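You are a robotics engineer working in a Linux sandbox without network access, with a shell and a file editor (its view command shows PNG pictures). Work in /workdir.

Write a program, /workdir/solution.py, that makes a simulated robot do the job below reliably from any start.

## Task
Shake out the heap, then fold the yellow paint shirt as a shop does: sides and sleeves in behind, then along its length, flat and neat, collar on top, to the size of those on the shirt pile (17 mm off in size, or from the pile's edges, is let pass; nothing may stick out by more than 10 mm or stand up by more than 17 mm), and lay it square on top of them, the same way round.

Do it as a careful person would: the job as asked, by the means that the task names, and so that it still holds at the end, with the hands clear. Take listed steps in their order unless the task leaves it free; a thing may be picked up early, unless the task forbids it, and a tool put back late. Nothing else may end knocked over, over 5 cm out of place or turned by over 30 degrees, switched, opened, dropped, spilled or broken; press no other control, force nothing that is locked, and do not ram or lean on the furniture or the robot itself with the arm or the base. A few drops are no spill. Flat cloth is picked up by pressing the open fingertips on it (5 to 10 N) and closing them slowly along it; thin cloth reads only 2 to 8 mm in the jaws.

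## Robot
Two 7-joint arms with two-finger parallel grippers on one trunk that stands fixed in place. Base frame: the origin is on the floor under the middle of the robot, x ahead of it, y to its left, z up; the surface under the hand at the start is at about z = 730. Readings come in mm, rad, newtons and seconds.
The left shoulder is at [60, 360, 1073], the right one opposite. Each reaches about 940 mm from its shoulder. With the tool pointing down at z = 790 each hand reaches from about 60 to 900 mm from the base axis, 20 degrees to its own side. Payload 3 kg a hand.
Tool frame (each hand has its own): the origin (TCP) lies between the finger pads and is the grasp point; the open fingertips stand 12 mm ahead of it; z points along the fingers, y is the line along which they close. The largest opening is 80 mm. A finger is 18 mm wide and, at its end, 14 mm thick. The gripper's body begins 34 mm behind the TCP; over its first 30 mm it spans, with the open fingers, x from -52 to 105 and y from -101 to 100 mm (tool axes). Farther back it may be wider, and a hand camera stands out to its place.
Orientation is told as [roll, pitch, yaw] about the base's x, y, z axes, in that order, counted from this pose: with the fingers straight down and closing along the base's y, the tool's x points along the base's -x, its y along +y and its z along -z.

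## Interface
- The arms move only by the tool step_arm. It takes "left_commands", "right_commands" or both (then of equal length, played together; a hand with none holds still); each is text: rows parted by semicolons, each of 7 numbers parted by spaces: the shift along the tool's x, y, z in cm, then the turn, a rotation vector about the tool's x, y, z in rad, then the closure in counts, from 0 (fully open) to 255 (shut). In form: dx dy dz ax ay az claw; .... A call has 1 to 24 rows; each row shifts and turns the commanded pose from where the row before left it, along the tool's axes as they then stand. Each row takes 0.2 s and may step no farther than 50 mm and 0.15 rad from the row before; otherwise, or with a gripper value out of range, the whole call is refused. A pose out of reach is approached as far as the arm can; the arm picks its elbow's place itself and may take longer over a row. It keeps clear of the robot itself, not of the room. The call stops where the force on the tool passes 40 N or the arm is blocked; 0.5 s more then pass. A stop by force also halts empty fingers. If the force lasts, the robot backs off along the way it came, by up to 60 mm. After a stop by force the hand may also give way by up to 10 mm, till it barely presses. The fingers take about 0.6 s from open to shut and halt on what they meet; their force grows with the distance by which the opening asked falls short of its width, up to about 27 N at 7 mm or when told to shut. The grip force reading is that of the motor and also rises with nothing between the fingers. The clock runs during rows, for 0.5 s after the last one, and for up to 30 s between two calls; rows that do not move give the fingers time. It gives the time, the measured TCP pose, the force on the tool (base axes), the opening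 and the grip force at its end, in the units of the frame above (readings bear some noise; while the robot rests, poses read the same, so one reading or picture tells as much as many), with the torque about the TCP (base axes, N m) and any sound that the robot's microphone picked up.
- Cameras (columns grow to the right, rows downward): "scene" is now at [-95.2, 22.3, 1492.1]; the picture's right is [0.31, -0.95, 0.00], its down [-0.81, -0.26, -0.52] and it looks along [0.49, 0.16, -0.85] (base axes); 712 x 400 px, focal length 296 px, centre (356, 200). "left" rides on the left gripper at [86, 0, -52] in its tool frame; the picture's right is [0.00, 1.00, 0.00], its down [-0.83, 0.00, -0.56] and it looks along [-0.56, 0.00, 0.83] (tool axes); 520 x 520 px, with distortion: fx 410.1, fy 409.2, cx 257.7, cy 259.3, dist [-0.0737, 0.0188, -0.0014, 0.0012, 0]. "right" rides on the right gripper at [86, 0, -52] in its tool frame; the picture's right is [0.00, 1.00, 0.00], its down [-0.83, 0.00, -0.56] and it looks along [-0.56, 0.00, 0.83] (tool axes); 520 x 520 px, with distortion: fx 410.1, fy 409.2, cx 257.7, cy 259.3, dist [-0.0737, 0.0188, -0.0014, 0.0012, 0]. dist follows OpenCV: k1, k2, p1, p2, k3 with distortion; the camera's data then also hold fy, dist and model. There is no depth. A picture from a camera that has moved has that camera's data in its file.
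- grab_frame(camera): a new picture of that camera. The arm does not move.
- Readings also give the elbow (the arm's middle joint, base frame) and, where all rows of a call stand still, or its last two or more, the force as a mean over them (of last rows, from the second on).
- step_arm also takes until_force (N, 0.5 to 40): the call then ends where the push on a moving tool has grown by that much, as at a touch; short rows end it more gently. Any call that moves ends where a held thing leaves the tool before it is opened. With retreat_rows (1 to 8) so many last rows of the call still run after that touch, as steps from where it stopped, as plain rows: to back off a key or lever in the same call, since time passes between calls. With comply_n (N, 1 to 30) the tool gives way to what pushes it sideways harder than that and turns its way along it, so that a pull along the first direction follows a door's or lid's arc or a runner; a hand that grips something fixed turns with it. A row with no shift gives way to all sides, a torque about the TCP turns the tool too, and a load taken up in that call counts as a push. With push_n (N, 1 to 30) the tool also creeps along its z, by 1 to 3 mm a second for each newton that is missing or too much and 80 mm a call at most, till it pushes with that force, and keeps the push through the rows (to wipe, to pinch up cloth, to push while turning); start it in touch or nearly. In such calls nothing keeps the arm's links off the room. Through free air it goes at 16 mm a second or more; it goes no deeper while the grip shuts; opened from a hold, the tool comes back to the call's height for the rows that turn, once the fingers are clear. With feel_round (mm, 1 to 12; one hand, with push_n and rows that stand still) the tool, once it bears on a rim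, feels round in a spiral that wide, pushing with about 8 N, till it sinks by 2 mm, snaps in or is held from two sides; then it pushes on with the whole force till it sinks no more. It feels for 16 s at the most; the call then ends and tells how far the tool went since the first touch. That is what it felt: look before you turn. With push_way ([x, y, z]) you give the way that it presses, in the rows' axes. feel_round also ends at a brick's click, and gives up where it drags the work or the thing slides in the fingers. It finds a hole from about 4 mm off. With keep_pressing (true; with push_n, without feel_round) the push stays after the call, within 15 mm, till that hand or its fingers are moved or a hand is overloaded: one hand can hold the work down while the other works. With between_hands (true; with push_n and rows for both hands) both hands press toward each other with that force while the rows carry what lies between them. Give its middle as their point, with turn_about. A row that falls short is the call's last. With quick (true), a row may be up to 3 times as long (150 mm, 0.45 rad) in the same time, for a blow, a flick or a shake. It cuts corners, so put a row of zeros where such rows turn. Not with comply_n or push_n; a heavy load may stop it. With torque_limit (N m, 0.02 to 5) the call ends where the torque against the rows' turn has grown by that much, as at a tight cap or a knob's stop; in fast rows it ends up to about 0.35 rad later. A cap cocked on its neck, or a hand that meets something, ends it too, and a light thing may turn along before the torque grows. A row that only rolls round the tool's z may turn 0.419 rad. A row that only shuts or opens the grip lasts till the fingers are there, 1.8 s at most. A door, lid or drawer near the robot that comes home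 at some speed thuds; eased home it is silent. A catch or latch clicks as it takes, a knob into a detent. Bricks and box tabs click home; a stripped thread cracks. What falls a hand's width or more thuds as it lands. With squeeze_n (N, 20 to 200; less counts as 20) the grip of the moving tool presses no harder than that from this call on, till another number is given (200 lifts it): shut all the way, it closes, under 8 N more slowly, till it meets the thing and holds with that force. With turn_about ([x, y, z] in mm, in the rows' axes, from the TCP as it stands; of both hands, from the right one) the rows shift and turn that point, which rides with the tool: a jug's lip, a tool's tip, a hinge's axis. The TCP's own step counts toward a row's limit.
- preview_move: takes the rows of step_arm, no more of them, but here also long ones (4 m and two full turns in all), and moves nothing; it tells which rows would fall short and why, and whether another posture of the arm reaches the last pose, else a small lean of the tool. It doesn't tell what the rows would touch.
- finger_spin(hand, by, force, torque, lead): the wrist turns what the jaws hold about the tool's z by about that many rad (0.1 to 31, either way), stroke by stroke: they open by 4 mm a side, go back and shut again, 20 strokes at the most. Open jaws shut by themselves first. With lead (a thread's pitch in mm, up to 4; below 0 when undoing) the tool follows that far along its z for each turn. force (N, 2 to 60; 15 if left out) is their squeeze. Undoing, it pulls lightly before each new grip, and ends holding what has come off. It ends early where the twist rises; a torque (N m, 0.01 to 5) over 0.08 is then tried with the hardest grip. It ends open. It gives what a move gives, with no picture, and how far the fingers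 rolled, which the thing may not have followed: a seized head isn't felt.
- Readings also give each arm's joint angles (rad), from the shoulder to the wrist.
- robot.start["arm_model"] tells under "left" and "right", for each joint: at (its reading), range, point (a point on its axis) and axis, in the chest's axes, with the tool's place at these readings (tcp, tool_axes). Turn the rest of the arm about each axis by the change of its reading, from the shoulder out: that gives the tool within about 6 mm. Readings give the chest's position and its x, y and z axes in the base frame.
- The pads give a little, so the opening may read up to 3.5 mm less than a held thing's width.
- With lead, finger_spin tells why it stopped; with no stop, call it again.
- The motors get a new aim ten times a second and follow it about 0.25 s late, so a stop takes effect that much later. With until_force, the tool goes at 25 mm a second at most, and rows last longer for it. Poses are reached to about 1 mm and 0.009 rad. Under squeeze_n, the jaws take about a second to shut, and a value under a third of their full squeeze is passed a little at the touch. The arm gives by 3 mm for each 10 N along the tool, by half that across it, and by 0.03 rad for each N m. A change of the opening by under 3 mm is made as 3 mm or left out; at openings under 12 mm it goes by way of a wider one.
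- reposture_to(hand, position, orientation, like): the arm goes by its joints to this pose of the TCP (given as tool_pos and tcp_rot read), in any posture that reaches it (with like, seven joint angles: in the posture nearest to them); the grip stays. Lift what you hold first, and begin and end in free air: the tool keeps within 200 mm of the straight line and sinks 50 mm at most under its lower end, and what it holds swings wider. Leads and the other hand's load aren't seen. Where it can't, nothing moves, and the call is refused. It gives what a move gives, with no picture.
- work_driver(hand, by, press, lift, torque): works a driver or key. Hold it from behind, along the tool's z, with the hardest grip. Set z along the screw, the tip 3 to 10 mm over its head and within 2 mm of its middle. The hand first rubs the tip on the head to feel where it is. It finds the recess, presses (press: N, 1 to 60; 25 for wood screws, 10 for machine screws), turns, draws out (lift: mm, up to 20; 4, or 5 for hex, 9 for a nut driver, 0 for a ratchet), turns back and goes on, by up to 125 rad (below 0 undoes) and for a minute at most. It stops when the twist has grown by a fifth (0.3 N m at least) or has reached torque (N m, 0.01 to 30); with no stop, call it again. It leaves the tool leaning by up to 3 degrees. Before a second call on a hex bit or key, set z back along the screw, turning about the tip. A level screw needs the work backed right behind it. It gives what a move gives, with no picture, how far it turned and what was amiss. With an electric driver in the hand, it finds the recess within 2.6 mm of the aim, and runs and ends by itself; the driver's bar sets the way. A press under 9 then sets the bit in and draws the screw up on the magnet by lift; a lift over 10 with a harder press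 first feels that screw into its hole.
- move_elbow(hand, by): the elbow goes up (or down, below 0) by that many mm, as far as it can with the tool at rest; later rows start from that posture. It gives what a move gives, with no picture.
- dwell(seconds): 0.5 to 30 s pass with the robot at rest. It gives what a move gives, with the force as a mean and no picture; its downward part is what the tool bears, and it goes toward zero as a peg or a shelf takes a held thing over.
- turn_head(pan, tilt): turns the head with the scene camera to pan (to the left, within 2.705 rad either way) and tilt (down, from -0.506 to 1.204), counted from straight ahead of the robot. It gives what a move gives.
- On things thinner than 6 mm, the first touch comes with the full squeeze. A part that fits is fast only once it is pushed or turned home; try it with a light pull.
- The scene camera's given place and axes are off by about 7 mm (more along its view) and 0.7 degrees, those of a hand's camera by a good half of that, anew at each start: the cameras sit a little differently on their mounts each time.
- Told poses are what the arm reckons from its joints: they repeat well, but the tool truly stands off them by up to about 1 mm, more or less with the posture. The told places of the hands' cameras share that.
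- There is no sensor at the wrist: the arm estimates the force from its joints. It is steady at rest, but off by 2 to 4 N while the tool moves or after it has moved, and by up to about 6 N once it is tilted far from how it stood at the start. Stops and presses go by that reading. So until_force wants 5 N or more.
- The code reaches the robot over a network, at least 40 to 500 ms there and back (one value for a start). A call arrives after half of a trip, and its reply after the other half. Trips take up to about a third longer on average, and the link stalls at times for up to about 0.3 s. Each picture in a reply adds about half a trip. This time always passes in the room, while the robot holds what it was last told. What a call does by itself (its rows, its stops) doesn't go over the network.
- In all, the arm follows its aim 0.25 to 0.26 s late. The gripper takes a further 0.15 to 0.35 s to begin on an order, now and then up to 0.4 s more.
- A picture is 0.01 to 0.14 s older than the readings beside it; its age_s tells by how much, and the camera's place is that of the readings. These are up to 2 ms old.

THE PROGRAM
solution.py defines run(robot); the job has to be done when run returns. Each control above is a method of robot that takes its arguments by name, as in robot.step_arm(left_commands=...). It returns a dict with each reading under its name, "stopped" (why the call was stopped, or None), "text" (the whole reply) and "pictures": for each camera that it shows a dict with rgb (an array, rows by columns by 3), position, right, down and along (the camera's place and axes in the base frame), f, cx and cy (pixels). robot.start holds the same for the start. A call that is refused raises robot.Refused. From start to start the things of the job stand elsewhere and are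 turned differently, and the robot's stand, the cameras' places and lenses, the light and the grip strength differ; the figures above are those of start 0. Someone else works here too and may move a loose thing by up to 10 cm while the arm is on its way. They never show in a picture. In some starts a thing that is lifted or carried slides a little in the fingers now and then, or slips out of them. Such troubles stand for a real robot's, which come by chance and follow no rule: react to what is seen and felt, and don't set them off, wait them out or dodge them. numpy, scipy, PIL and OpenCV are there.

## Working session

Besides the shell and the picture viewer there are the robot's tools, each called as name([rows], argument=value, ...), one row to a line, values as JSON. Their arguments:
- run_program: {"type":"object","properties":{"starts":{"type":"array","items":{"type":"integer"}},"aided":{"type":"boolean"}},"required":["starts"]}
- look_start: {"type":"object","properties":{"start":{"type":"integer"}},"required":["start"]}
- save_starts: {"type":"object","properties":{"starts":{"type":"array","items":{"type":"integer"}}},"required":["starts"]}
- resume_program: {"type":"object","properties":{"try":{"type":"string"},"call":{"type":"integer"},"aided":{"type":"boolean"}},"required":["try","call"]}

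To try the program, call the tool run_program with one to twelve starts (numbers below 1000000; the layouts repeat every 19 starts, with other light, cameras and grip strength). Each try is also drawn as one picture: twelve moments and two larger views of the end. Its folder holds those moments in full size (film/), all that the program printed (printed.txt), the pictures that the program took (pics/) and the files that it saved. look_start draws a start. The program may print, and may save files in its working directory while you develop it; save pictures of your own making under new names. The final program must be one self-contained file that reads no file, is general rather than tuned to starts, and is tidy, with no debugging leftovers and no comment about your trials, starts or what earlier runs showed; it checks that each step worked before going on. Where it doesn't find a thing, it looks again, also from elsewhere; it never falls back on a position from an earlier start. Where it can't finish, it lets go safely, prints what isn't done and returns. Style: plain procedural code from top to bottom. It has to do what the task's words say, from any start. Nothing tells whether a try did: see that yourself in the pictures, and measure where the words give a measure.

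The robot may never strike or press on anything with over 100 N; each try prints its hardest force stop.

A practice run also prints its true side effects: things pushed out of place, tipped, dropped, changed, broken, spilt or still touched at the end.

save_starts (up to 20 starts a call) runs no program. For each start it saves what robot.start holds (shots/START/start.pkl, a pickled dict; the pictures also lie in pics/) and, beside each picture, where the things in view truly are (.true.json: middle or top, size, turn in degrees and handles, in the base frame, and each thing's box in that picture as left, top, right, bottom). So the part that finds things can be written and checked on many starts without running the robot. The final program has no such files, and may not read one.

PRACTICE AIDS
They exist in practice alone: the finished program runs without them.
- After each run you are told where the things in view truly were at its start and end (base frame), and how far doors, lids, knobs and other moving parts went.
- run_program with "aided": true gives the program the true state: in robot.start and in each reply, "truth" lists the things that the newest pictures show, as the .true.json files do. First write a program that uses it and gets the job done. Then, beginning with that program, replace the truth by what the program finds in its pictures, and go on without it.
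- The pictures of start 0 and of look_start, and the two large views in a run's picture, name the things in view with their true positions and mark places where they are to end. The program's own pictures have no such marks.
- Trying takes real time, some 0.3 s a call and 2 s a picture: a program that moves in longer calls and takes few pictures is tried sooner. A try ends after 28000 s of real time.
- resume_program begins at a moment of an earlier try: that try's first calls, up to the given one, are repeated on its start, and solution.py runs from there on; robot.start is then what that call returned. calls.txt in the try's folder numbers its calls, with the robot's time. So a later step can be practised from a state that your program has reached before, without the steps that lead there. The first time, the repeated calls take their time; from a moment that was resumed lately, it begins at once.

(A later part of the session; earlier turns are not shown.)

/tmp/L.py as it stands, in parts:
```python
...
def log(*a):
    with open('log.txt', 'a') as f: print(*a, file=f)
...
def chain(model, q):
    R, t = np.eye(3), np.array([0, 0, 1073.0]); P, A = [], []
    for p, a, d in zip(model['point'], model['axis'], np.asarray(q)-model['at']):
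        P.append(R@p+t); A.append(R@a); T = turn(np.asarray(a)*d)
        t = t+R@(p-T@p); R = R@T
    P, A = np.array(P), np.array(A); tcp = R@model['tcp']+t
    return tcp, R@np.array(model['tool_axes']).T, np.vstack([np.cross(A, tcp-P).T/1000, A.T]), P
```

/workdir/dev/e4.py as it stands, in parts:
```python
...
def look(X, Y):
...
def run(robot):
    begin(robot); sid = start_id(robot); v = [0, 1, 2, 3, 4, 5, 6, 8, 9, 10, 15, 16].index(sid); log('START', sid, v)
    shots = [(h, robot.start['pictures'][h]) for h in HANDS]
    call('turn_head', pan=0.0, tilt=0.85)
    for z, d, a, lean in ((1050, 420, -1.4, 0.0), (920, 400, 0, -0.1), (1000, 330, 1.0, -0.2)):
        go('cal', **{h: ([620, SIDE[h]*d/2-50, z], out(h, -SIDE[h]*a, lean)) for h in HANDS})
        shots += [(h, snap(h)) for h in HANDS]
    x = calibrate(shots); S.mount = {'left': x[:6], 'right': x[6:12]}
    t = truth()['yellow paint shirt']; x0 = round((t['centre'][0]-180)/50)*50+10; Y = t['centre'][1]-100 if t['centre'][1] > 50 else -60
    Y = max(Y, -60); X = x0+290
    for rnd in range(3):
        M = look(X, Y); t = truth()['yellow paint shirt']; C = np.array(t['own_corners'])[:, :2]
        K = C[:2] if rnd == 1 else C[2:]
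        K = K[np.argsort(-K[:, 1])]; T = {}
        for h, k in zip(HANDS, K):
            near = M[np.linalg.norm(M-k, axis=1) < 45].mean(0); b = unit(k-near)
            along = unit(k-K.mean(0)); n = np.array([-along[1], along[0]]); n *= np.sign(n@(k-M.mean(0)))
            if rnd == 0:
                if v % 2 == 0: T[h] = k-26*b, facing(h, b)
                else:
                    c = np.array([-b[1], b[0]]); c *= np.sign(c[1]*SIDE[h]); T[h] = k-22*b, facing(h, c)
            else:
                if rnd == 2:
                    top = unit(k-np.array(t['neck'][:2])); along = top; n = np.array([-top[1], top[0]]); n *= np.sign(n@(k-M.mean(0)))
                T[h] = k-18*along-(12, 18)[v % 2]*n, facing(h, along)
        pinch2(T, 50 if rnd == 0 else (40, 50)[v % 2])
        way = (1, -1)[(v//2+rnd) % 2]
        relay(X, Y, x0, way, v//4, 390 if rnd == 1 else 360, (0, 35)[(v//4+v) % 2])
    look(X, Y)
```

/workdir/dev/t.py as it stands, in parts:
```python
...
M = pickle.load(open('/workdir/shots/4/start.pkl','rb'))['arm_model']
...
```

View /tmp/m.png

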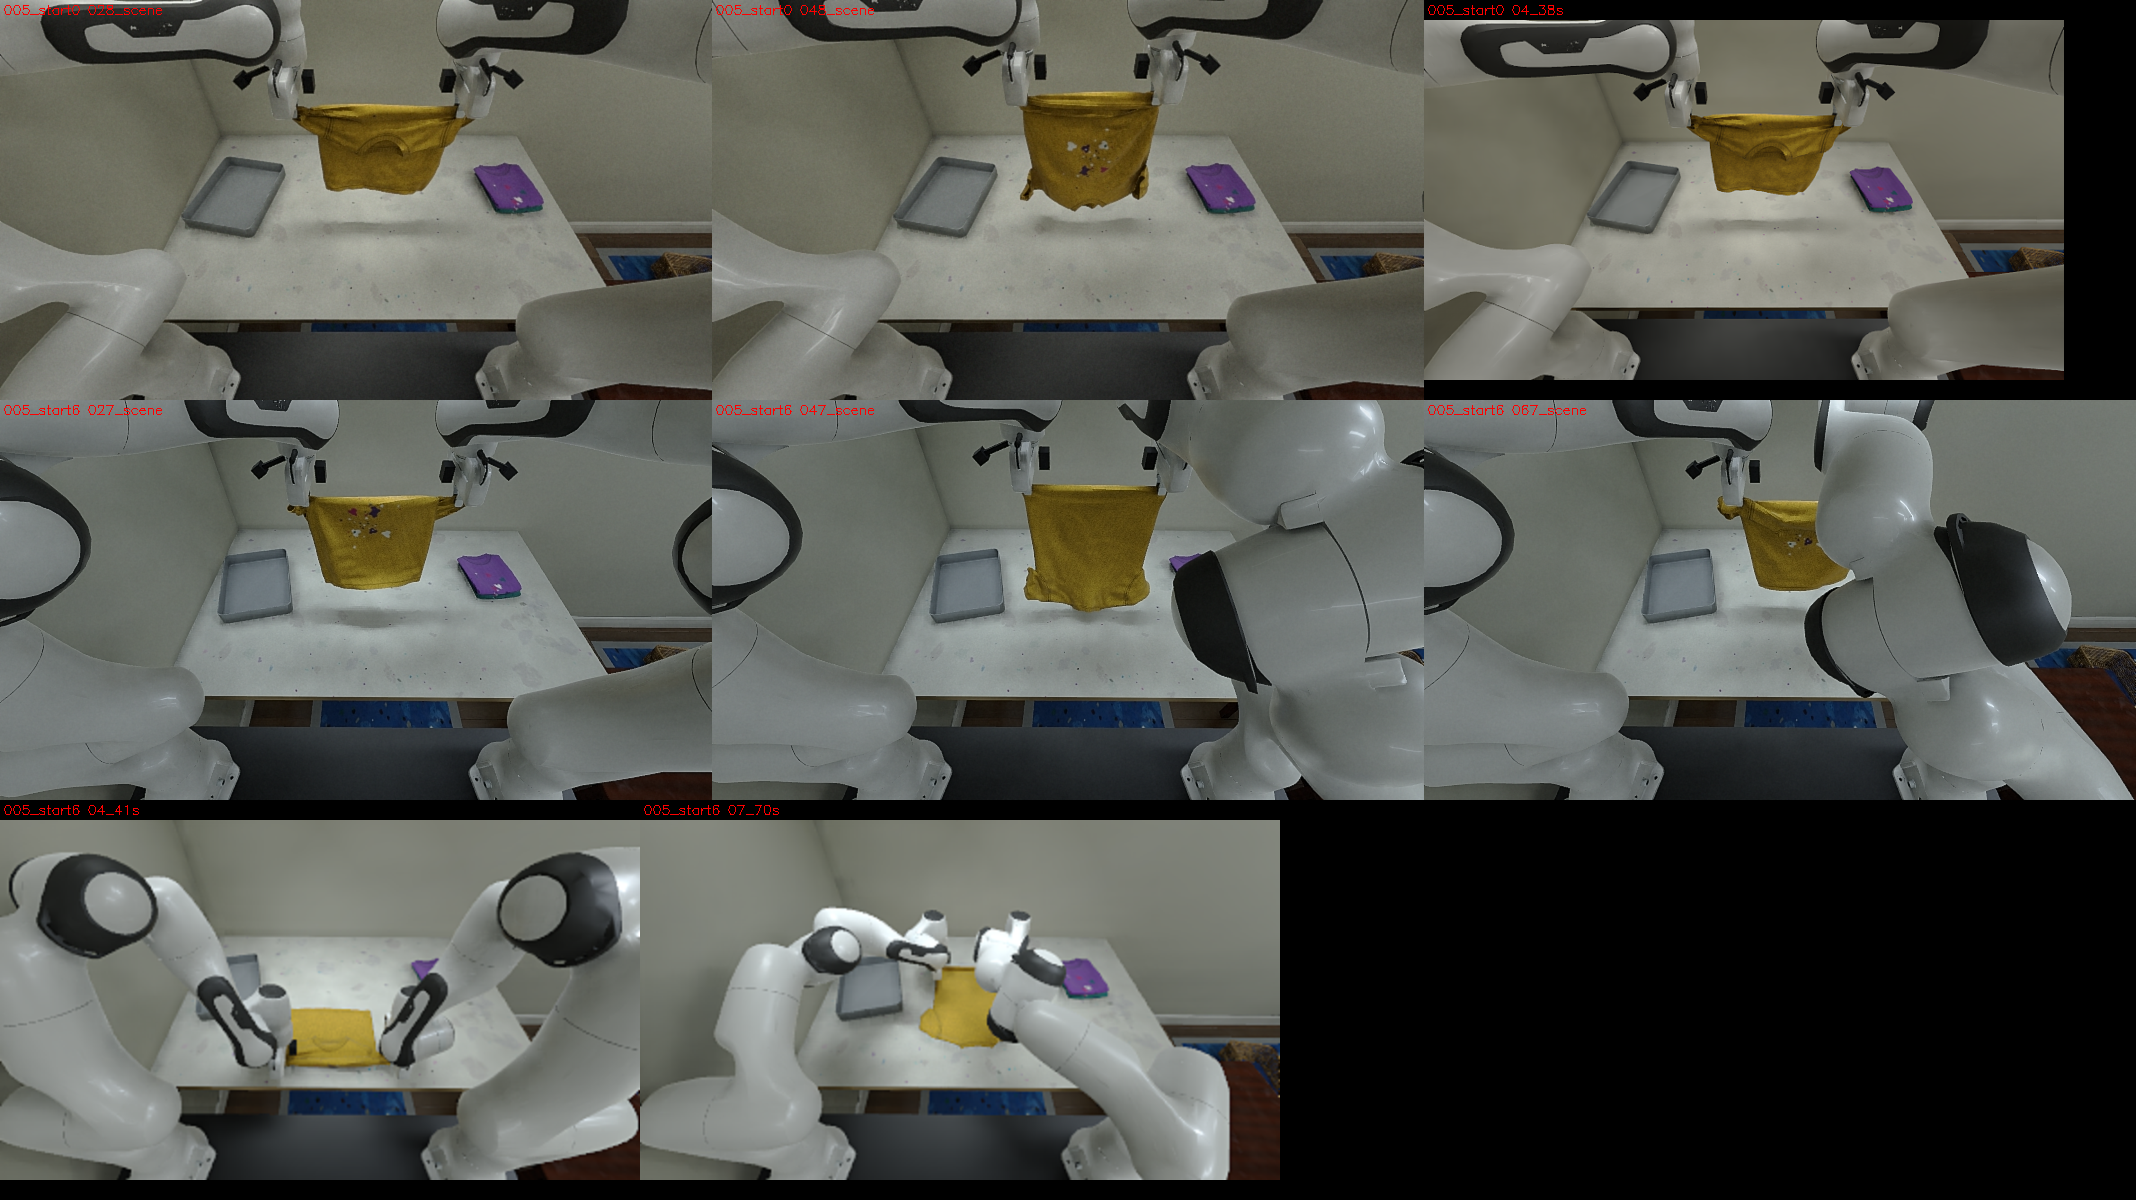

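```bash
cd /workdir; python - <<'E'
exec(open('/tmp/L.py').read())
import re,glob
st=pickle.load(open('shots/0/start.pkl','rb')); M=st['arm_model']
np.set_printoptions(precision=2,suppress=True,linewidth=200)
for k,v in M['left'].items(): print(k,np.array(v))
print([k for k in st], st['pictures']['left'].keys())
# wall contacts
for d in sorted(glob.glob('runs/005*')):
    L=open(d+'/log.txt').read().split('\n[')
    for b in L:
        m=re.search(r'left (\[.*?\]).* q (\[.*?\]) e (\[.*?\])',b)
        if m and 'forearm on something' in b:
            q=eval(m[2]); P=chain(M['left'],q)[3]; print(d[-7:],m[1],np.array(q),m[3],P[4]); break
E
```

```text
at [ 0.1  -0.44  0.12  2.63  0.06  0.95  0.17]
range [[-2.86  2.86]
 [-1.73  1.73]
 [-2.86  2.86]
 [ 0.1   3.04]
 [-2.86  2.86]
 [-0.58  3.12]
 [-3.65  2.08]]
point [[ 60.  360.    0. ]
 [ 60.  360.    0. ]
 [-74.5 373.4 285.6]
 [ -1.8 356.2 320.7]
 [352.1 289.5 164. ]
 [352.1 289.5 164. ]
 [438.7 274.5  56.9]]
axis [[ 0.    0.   -1.  ]
 [ 0.1   1.    0.  ]
 [ 0.43 -0.04 -0.9 ]
 [ 0.21  0.98  0.05]
 [-0.8   0.14  0.58]
 [ 0.17  0.99 -0.  ]
 [ 0.    0.    1.  ]]
slides [False False False False False False False]
tcp [438.5 274.4 -43.1]
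tool_axes [[-1. -0.  0.]
 [-0.  1. -0.]
 [-0. -0. -1.]]
['stopped', 'text', 'time_s', 'left_tool_pos', 'left_tcp_rot', 'left_force', 'left_torque', 'left_width', 'left_grasp_force', 'left_joint angles', 'left_elbow', 'right_tool_pos', 'right_tcp_rot', 'right_force', 'right_torque', 'right_width', 'right_grasp_force', 'right_joint angles', 'right_elbow', 'chest position', 'chest axes', 'head pan, tilt', 'pictures', 'arm_model'] dict_keys(['position', 'right', 'down', 'along', 'f', 'cx', 'cy', 'fy', 'dist', 'model', 'age_s', 'rgb'])
_start0 [461.1, 131.0, 1154.9] [-1.38  0.67  2.16  2.16 -0.57  1.42 -0.6 ] [158.1, 504.1, 1349.0] [ 408.71  201.37 1362.2 ]
_start1 [618.9, 246.6, 1065.4] [ 2.29 -1.06 -1.54  1.58 -0.81  1.87 -0.8 ] [303.1, 511.9, 1230.0] [ 633.57  306.6  1281.27]
start10 [497.5, 214.9, 1190.7] [ 1.42 -0.55 -0.87  2.08 -0.42  1.45 -0.9 ] [103.9, 488.0, 1369.9] [ 428.96  268.83 1397.99]
start16 [598.6, 189.5, 1191.8] [-1.13  0.41  1.67  1.74 -0.41  1.46 -0.97] [184.9, 431.9, 1366.1] [ 525.76  239.15 1398.37]
_start2 [496.5, 101.8, 1159.6] [-1.29  0.47  2.02  2.01 -0.43  1.37 -0.7 ] [162.1, 445.0, 1370.8] [ 440.25  168.   1366.81]
_start3 [599.4, 193.0, 1191.7] [-1.15  0.4   1.68  1.74 -0.41  1.45 -0.99] [182.0, 431.9, 1367.2] [ 524.71  241.55 1398.12]
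_start4 [499.8, 103.2, 1160.5] [-1.25  0.5   2.    2.   -0.47  1.38 -0.68] [170.0, 452.9, 1366.2] [ 444.08  171.62 1367.23]
_start5 [498.6, 218.7, 1160.2] [ 1.74 -0.87 -1.04  2.12 -0.72  1.56 -0.66] [166.2, 559.1, 1308.9] [ 443.87  287.92 1367.54]
_start9 [499.7, 101.8, 1159.4] [-1.24  0.51  1.99  2.   -0.47  1.38 -0.67] [171.9, 454.0, 1365.0] [ 445.03  171.24 1366.62]
```

```bash
mkdir -p /workdir/src && cd /workdir/src && cat > a_head.py <<'E'
"""Shakes out the yellow shirt, folds it as a shop does and lays it on the shirt pile.

Lengths are in mm and angles in rad, in the base frame. A pose is (position, rotation matrix).
"""
from types import SimpleNamespace

import cv2
import numpy as np
from scipy.optimize import least_squares
from scipy.spatial import cKDTree
from scipy.spatial.transform import Rotation

HANDS = ('left', 'right')
SIDE = {'left': 1, 'right': -1}
SHOULDER = {hand: np.array([60.0, 360.0 * SIDE[hand]]) for hand in HANDS}
FINGERS_DOWN = np.diag([-1.0, 1.0, -1.0])
TABLE = 730.0
FINGERTIP = 12.0    # the fingertips stand this far ahead of the TCP
PLY = 3.0           # thickness of the flat shirt, front and back together

# Half of the shirt's body: (distance from the hem, distance from the middle line).
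HEM_CORNER, ARMPIT, SHOULDER_SEAM, COLLAR_TIP = (0, 160), (255, 160), (388, 138), (430, 55)

now = SimpleNamespace()


class Setback(Exception):
    """A step did not come out as it should."""


# ---------------------------------------------------------------- geometry

def turn(vector):
    return Rotation.from_rotvec(vector).as_matrix()


def unit(vector):
    return np.asarray(vector, float) / np.linalg.norm(vector)


def left_of(direction):
    return np.array([-direction[1], direction[0]])


def distance(a, b):
    return np.linalg.norm(np.subtract(a, b), axis=-1)


def at_height(point, height):
    return np.array([point[0], point[1], TABLE + height])


def facing(camera, lean=(0, 0)):
    """Fingers down with the camera toward a level direction, then the fingertips leaned toward lean."""
    heading = np.arctan2(camera[1], camera[0])
    return turn([lean[1], -lean[0], 0]) @ turn([0, 0, heading - np.pi]) @ FINGERS_DOWN


E
cat > c_see.py <<'E'
# ---------------------------------------------------------------- pictures

def on_plane(picture, pixels, z):
    """Where the rays through these pixels meet the level plane at z."""
    lens = np.array([[picture['f'], 0, picture['cx']], [0, picture.get('fy', picture['f']), picture['cy']], [0, 0, 1]])
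    flat = cv2.undistortPoints(np.asarray(pixels, float).reshape(-1, 1, 2), lens,
                               np.array(picture.get('dist', np.zeros(5)), float))[:, 0]
    rays = flat[:, :1] * picture['right'] + flat[:, 1:] * picture['down'] + picture['along']
    return (picture['position'] + rays * ((z - picture['position'][2]) / rays[:, 2:]))[:, :2]


def project(picture, points):
    """Pixels of points; those that the lens can't show get a pixel outside the picture."""
    local = (points - picture['position']) @ np.column_stack([picture['right'], picture['down'], picture['along']])
    depth = np.maximum(local[..., 2], 1e-3)
    x, y = local[..., 0] / depth, local[..., 1] / depth
    k1, k2, p1, p2, k3 = picture.get('dist', np.zeros(5))
    r2 = x * x + y * y
    radial = 1 + r2 * (k1 + r2 * (k2 + r2 * k3))
    column = (x * radial + 2 * p1 * x * y + p2 * (r2 + 2 * x * x)) * picture['f'] + picture['cx']
    row = (y * radial + p1 * (r2 + 2 * y * y) + 2 * p2 * x * y) * picture.get('fy', picture['f']) + picture['cy']
    return np.where((r2 < 3)[..., None], np.stack([column, row], -1), -9).astype(np.float32)


def balanced(picture):
    """The picture's colours as fractions of the bare table's."""
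    rgb = cv2.GaussianBlur(picture['rgb'].astype(np.float32), (0, 0), 0.7)
    sample = rgb[::4, ::4].reshape(-1, 3)
    pale = sample[np.ptp(sample, axis=1) < 0.35 * sample.max(1)]
    if len(pale) < 200:
        pale = sample
    return rgb / np.median(pale[pale[:, 2] >= np.median(pale[:, 2])], axis=0)


def clear_of_fingers(picture):
    """Mask of the pixels that the camera's own fingers don't cover."""
    clear = np.ones(picture['rgb'].shape[:2], np.uint8)
    if 'opening' in picture:
        half = picture['opening'] / 2
        for side in (1, -1):
            finger = np.array([(x, side * (half + y), z) for x, y, z in (
                (13, -4, 16), (13, 19, 16), (-13, -4, 16), (-13, 19, 16),
                (15, -4, -20), (15, 32, -20), (-15, -4, -20), (-15, 32, -20))])
            pixels = project(picture, picture['tool'][0] + finger @ picture['tool'][1].T)
            cv2.fillConvexPoly(clear, cv2.convexHull(pixels.astype(np.int32)), 0)
    return clear


def from_above(picture, corner, size, z):
    """The plane at z as a map of 1 mm cells (column x, row y, from corner), and which cells were seen."""
    x, y = np.meshgrid(np.linspace(-2, size[0] + 1, size[0] // 4 + 2), np.linspace(-2, size[1] + 1, size[1] // 4 + 2))
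    pixels = project(picture, np.dstack([x + corner[0], y + corner[1], np.full_like(x, z)]))
    column, row = np.meshgrid((np.arange(size[0]) + 2) / (x[0, 1] + 2), (np.arange(size[1]) + 2) / (y[1, 0] + 2))
    pixels = cv2.remap(pixels, column.astype(np.float32), row.astype(np.float32), cv2.INTER_LINEAR)
    seen = cv2.remap(clear_of_fingers(picture), pixels, None, cv2.INTER_NEAREST)
    seen = cv2.erode(seen, np.ones((9, 9), np.uint8)) > 0
    return cv2.remap(balanced(picture), pixels, None, cv2.INTER_LINEAR), seen


def is_yellow(colours):
    red, green, blue = np.moveaxis(colours, -1, 0)
    return (blue < 0.56 * red) & (green > 0.6 * red) & (green < 1.05 * red) & (red > 0.15)


def disc(diameter):
    return cv2.getStructuringElement(cv2.MORPH_ELLIPSE, (diameter, diameter))


def largest_patch(mask, clean=5):
    """The mask's largest patch, filled, and its outline; (zeros, None) if there is none."""
    mask = cv2.morphologyEx(mask.astype(np.uint8), cv2.MORPH_CLOSE, disc(clean))
    mask = cv2.morphologyEx(mask, cv2.MORPH_OPEN, disc(clean))
    outlines = cv2.findContours(mask, cv2.RETR_EXTERNAL, cv2.CHAIN_APPROX_NONE)[0]
    patch = np.zeros_like(mask)
    if not outlines:
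        return patch, None
    outline = max(outlines, key=cv2.contourArea)
    cv2.drawContours(patch, [outline], 0, 1, -1)
    return patch, outline[:, 0].astype(float)


def evenly(line, spacing=2.0):
    """A closed line, sampled at even steps."""
    line = np.vstack([line, line[:1]])
    run = np.concatenate([[0], np.cumsum(distance(line[1:], line[:-1]))])
    steps = np.arange(0, run[-1], spacing)
    return np.column_stack([np.interp(steps, run, line[:, 0]), np.interp(steps, run, line[:, 1])])


def map_cloth(pictures, middle, z, size=(760, 840)):
    """The yellow cloth's footprint: what all of the pictures agree on. None if there is no such cloth."""
    corner = np.round(np.subtract(middle, np.divide(size, 2)))
    maps = [from_above(picture, corner, size, z) for picture in pictures]
    seen = np.any([shown for _, shown in maps], axis=0)
    yellow = seen & np.all([is_yellow(colours) | ~shown for colours, shown in maps], axis=0)
    patch, outline = largest_patch(yellow)
    if patch.sum() < 5000:
        return None
    blots = cv2.morphologyEx(cv2.erode(patch, disc(13)) & ~yellow, cv2.MORPH_OPEN, disc(5))
    cut_off = np.sum((cv2.dilate(patch, disc(7)) > 0) & ~seen)
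    outline = evenly(cv2.approxPolyDP(outline.astype(np.float32), 1.0, True)[:, 0] + corner)
    return SimpleNamespace(corner=corner, maps=maps, seen=seen, patch=patch, outline=outline, whole=cut_off < 60,
                           area=int(patch.sum()), blots=int(blots.sum()),
                           middle=np.argwhere(patch).mean(0)[::-1] + corner)


# ---------------------------------------------------------------- reading the shirt

def outline_corners(outline):
    """Indices of the outline's outward corners."""
    before, after = outline - np.roll(outline, 16, 0), np.roll(outline, -16, 0) - outline
    bend = np.arctan2(before[:, 0] * after[:, 1] - before[:, 1] * after[:, 0], (before * after).sum(1))
    bend *= np.sign(bend.sum())
    nearby = np.max([np.roll(bend, k) for k in range(-15, 16)], axis=0)
    return np.flatnonzero((bend > 0.7) & (bend == nearby))


def stitch_depth(cloth, edge, inward):
    """How clearly a dark line runs along inside this stretch of the outline, as a hem's stitching does."""
    points = (edge[:, None] + np.arange(3, 27)[:, None] * inward - cloth.corner).astype(np.float32)
    best = 0.0
    for colours, shown in cloth.maps:
        valid = cv2.remap(shown.astype(np.uint8), points, None, cv2.INTER_NEAREST).all(1)
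        shade = np.log(cv2.remap(colours[..., 0], points, None, cv2.INTER_LINEAR)[valid] + 0.01)
        dips = np.minimum(shade[:, :-8], shade[:, 8:]) - shade[:, 4:-4]
        pieces = [dips[k:k + 15].mean(0).max() for k in range(0, len(dips) - 14, 15)]
        if len(pieces) >= 3:
            best = max(best, np.median(pieces))
    return best


def straight_edges(cloth):
    """Stretches of the outline that could be the hem, the likeliest first."""
    outline, edges = cloth.outline, []
    corners = outline_corners(outline)
    for first in corners:
        for last in corners:
            edge = np.roll(outline, -first, 0)[:(last - first) % len(outline) + 1]
            length = distance(edge[0], edge[-1])
            if not 1.4 * HEM_CORNER[1] < length < 2.2 * HEM_CORNER[1] or 2 * len(edge) > 1.25 * length:
                continue
            along, middle = unit(edge[-1] - edge[0]), (edge[0] + edge[-1]) / 2
            inward = left_of(along) * np.sign(left_of(along) @ (cloth.middle - middle))
            bulge = np.abs((edge - middle) @ inward).max()
            sides = unit(outline[first - 30] - edge[0]), unit(outline[(last + 30) % len(outline)] - edge[-1])
            skew = sum(np.arccos(np.clip(side @ inward, -1, 1)) for side in sides)
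            stitch = stitch_depth(cloth, edge[8:-8], inward)
            score = min(stitch, 0.06) / 0.03 - bulge / 25 - skew - abs(length - 2 * HEM_CORNER[1]) / 60
            edges.append(SimpleNamespace(ends=edge[[0, -1]], middle=middle, inward=inward, stitch=stitch, score=score))
    return sorted(edges, key=lambda edge: -edge.score)


def to_table(shirt, along, across):
    """The point that lies so far from the shirt's hem and so far to the left of its middle line."""
    return shirt.hem + np.multiply.outer(along, shirt.axis) + np.multiply.outer(across, left_of(shirt.axis))


def to_shirt(shirt, points):
    return (points - shirt.hem) @ np.column_stack([shirt.axis, left_of(shirt.axis)])


def fit_body(cloth, edge):
    """Lays the body's pattern on the outline, starting from this edge as the hem."""
    stretches = ((0, 0), HEM_CORNER), (HEM_CORNER, np.subtract(ARMPIT, (35, 0))), (SHOULDER_SEAM, COLLAR_TIP)
    half = np.vstack([np.linspace(a, b, int(distance(a, b) / 10)) for a, b in stretches])
    pattern = np.vstack([half, half * [1, -1]])
    tree = cKDTree(cloth.outline)

    def placed(x):
        return SimpleNamespace(hem=x[:2], axis=np.array([np.cos(x[2] / 300), np.sin(x[2] / 300)]))

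    def misses(x):
        return tree.query(to_table(placed(x), *pattern.T))[0]

    first = [*edge.middle, 300 * np.arctan2(edge.inward[1], edge.inward[0])]
    fit = least_squares(misses, first, loss='soft_l1', f_scale=4, diff_step=None, x_scale=10, max_nfev=40)
    shirt = placed(fit.x)
    shirt.miss, shirt.worst = np.mean(fit.fun), np.percentile(fit.fun, 95)
    return shirt


E
cd /workdir; cat > /tmp/t1.py <<'E'
import pickle,glob,time,sys
exec(open('src/a_head.py').read()); exec(open('src/c_see.py').read())
np.set_printoptions(precision=1,suppress=True)
ims=[]
for f in sorted(glob.glob('runs/005_start*/look[234].pkl')):
    pics,tr=pickle.load(open(f,'rb')); t=[t for t in tr if 'yellow' in t['name']][0]
    P=[]
    for h,p in pics.items():
        p={k:(np.array(v) if k in('position','right','down','along') else v) for k,v in p.items()}
        A=np.column_stack([p['right'],p['down'],p['along']]); B=np.array([[0,1,0],[-.83,0,-.56],[-.56,0,.83]]).T
        R=A@np.linalg.inv(B); p['tool']=(p['position']-R@[86,0,-52],R); p['opening']=80; P.append(p)
    if abs(P[0]['position'][2]-P[1]['position'][2])>20: continue
    t0=time.time(); c=map_cloth(P,(P[0]['position'][:2]+P[1]['position'][:2])/2,733)
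    E=straight_edges(c); fits=[fit_body(c,e) for e in E]; dt=time.time()-t0
    w=sum(s.astype(float) for _,s in c.maps)+1e-6
    im=np.clip(sum(m*s[...,None] for m,s in c.maps)/w[...,None]*200,0,255).astype(np.uint8)
    cv2.polylines(im,[(c.outline-c.corner).astype(np.int32)],True,(255,0,0),1)
    for i in outline_corners(c.outline): cv2.circle(im,tuple((c.outline[i]-c.corner).astype(int).tolist()),5,(0,0,255),-1)
    for p in t['own_corners'][:2]: cv2.circle(im,tuple((p[:2]-c.corner).astype(int).tolist()),7,(0,160,0),2)
    if E: cv2.line(im,*[tuple((p-c.corner).astype(int).tolist()) for p in E[0].ends],(255,0,255),3)
    im=np.ascontiguousarray(im.transpose(1,0,2)[::-1,::-1])[80:680,120:720].copy()
    cv2.putText(im,f[9:-4],(5,30),0,1,(255,0,0),2); ims.append(cv2.resize(im,(300,300),interpolation=cv2.INTER_AREA))
    print(f[9:-4],t['lies_open'],c.area,c.blots,c.whole,f'{dt:.2f}',[f'{e.score:.1f} st{e.stitch:.3f} m{s.miss:.1f} w{s.worst:.0f}' for e,s in zip(E,fits)])
while len(ims)%6: ims.append(ims[0]*0)
cv2.imwrite('/tmp/m.png',np.vstack([np.hstack(ims[i:i+6]) for i in range(0,len(ims),6)])[...,::-1])
E
python /tmp/t1.py
```

```text
start0/look2 0.46 67219 0 True 0.27 ['-0.7 st0.022 m48.2 w217']
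start0/look3 0.85 126550 0 True 0.72 ['-0.8 st0.011 m9.0 w30', '-1.6 st0.007 m25.5 w83', '-3.5 st0.002 m15.8 w39', '-3.6 st0.008 m15.2 w41', '-3.8 st0.004 m25.5 w83', '-3.9 st0.001 m15.2 w42', '-3.9 st0.000 m26.5 w77', '-4.7 st0.000 m26.5 w77']
start0/look4 0.25 34776 0 True 0.22 []
start1/look2 0.2 26993 1257 True 0.23 []
start10/look2 0.2 27162 1233 True 0.21 []
start10/look3 0.2 17454 872 False 0.22 []Traceback (most recent call last):
  File "/tmp/t1.py", line 14, in <module>
    E=straight_edges(c); fits=[fit_body(c,e) for e in E]; dt=time.time()-t0
  File "<string>", line 134, in straight_edges
AttributeError: 'NoneType' object has no attribute 'outline'
```

View /tmp/m.png

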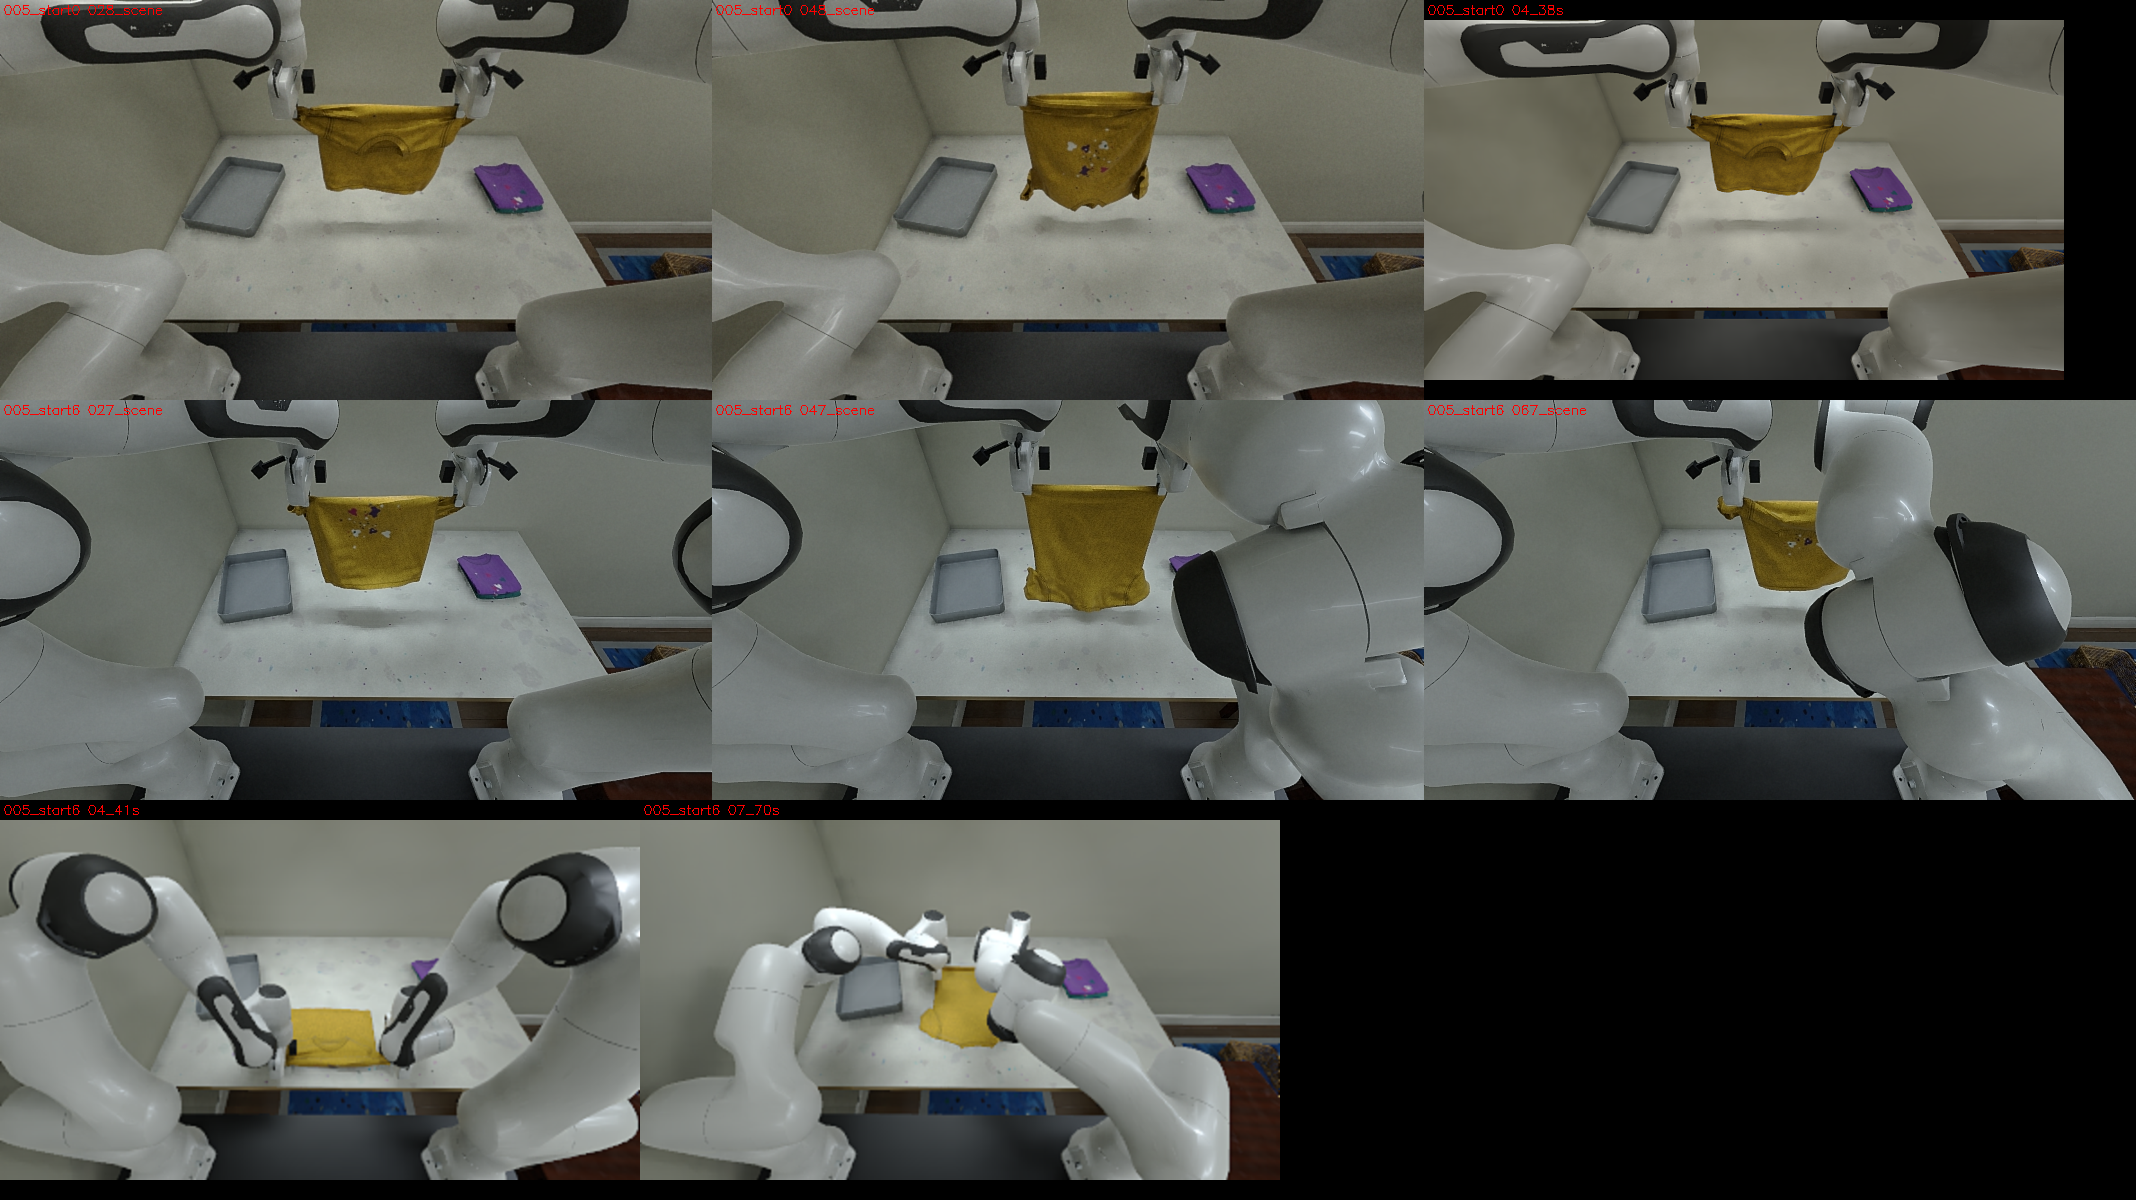

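```bash
cd /workdir; sed -i 's/^    E=straight_edges(c)/    if c is None or t["lies_open"]<0.22: continue\n    E=straight_edges(c)/' /tmp/t1.py; python /tmp/t1.py
```

```text
start0/look2 0.46 67219 0 True 0.33 ['-0.7 st0.022 m48.2 w217']
start0/look3 0.85 126550 0 True 0.66 ['-0.8 st0.011 m9.0 w30', '-1.6 st0.007 m25.5 w83', '-3.5 st0.002 m15.8 w39', '-3.6 st0.008 m15.2 w41', '-3.8 st0.004 m25.5 w83', '-3.9 st0.001 m15.2 w42', '-3.9 st0.000 m26.5 w77', '-4.7 st0.000 m26.5 w77']
start0/look4 0.25 34776 0 True 0.18 []
start15/look2 0.53 78581 0 True 0.29 ['0.4 st0.115 m37.7 w171']
start15/look3 0.89 131831 0 True 0.61 ['0.3 st0.030 m6.2 w17', '-1.9 st0.000 m27.4 w82', '-2.8 st0.021 m14.8 w41', '-3.0 st0.015 m14.5 w40', '-3.5 st0.000 m27.4 w82', '-3.6 st0.004 m14.5 w40', '-3.7 st0.000 m28.9 w81', '-4.0 st0.008 m15.0 w44']
start15/look4 0.62 91576 0 True 0.34 ['1.3 st0.121 m29.1 w138', '-2.3 st0.000 m26.0 w81', '-3.7 st0.000 m26.6 w94']
start16/look4 0.33 47517 423 True 0.33 ['0.2 st0.048 m55.2 w208', '-1.8 st0.031 m57.0 w167']
start2/look2 0.55 62147 32 False 0.31 ['-5.3 st0.000 m42.4 w145']
start2/look3 0.73 108216 0 True 0.43 ['1.5 st0.098 m20.2 w89', '-1.8 st0.000 m18.1 w79', '-3.2 st0.008 m25.8 w94', '-3.5 st0.000 m18.4 w80', '-4.1 st0.007 m25.8 w94']
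start2/look4 0.68 102055 0 True 0.42 ['1.8 st0.108 m21.1 w111', '-1.4 st0.000 m16.4 w82', '-3.2 st0.000 m18.9 w83', '-3.9 st0.000 m16.4 w82']
start3/look4 0.34 48808 611 True 0.31 ['0.4 st0.053 m54.4 w209', '-1.3 st0.043 m55.9 w159', '-2.4 st0.000 m57.2 w204']
start4/look2 0.47 68582 2783 True 0.46 ['1.1 st0.092 m40.1 w198', '-2.5 st0.000 m40.4 w85', '-3.5 st0.000 m44.6 w198', '-4.9 st0.002 m44.6 w196']
start4/look3 0.5 72123 983 True 0.43 ['-2.8 st0.000 m37.1 w158', '-3.3 st0.000 m39.7 w105', '-3.3 st0.011 m42.7 w128', '-3.7 st0.000 m37.1 w156']
start4/look4 0.48 71402 2627 True 0.27 ['-0.6 st0.008 m37.8 w185', '-2.6 st0.001 m42.1 w95']
start6/look2 0.61 92514 0 True 0.35 ['1.3 st0.108 m28.3 w143', '-2.8 st0.000 m30.0 w144', '-2.8 st0.000 m23.8 w82', '-3.2 st0.007 m26.0 w76', '-3.4 st0.000 m23.8 w82']
start6/look3 0.92 137813 0 True 0.48 ['1.5 st0.078 m2.3 w6', '-2.3 st0.000 m31.1 w80', '-3.0 st0.009 m13.0 w37', '-3.1 st0.009 m12.9 w38', '-3.4 st0.000 m31.3 w79', '-3.6 st0.005 m13.0 w33', '-3.7 st0.002 m31.0 w80']
start6/look4 0.73 109806 0 True 0.50 ['1.7 st0.093 m17.0 w94', '-1.5 st0.000 m18.0 w86', '-1.6 st0.000 m15.3 w79', '-3.5 st0.001 m15.3 w79', '-3.7 st0.000 m18.1 w85']
start8/look4 0.35 51027 978 True 0.25 ['-3.0 st0.031 m58.9 w211']
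start9/look2 0.45 63850 2017 True 0.42 ['-1.9 st0.004 m47.6 w194', '-3.2 st0.000 m47.7 w200', '-3.3 st0.000 m47.7 w199', '-4.5 st0.001 m47.7 w199']
start9/look3 0.68 79933 2767 False 0.27 ['-0.6 st0.011 m32.8 w129', '-4.2 st0.005 m36.8 w134']
start9/look4 0.49 71962 3218 True 0.37 ['1.2 st0.084 m37.9 w185', '-2.2 st0.005 m41.4 w189', '-2.4 st0.001 m41.4 w189', '-4.8 st0.001 m41.4 w189']
```

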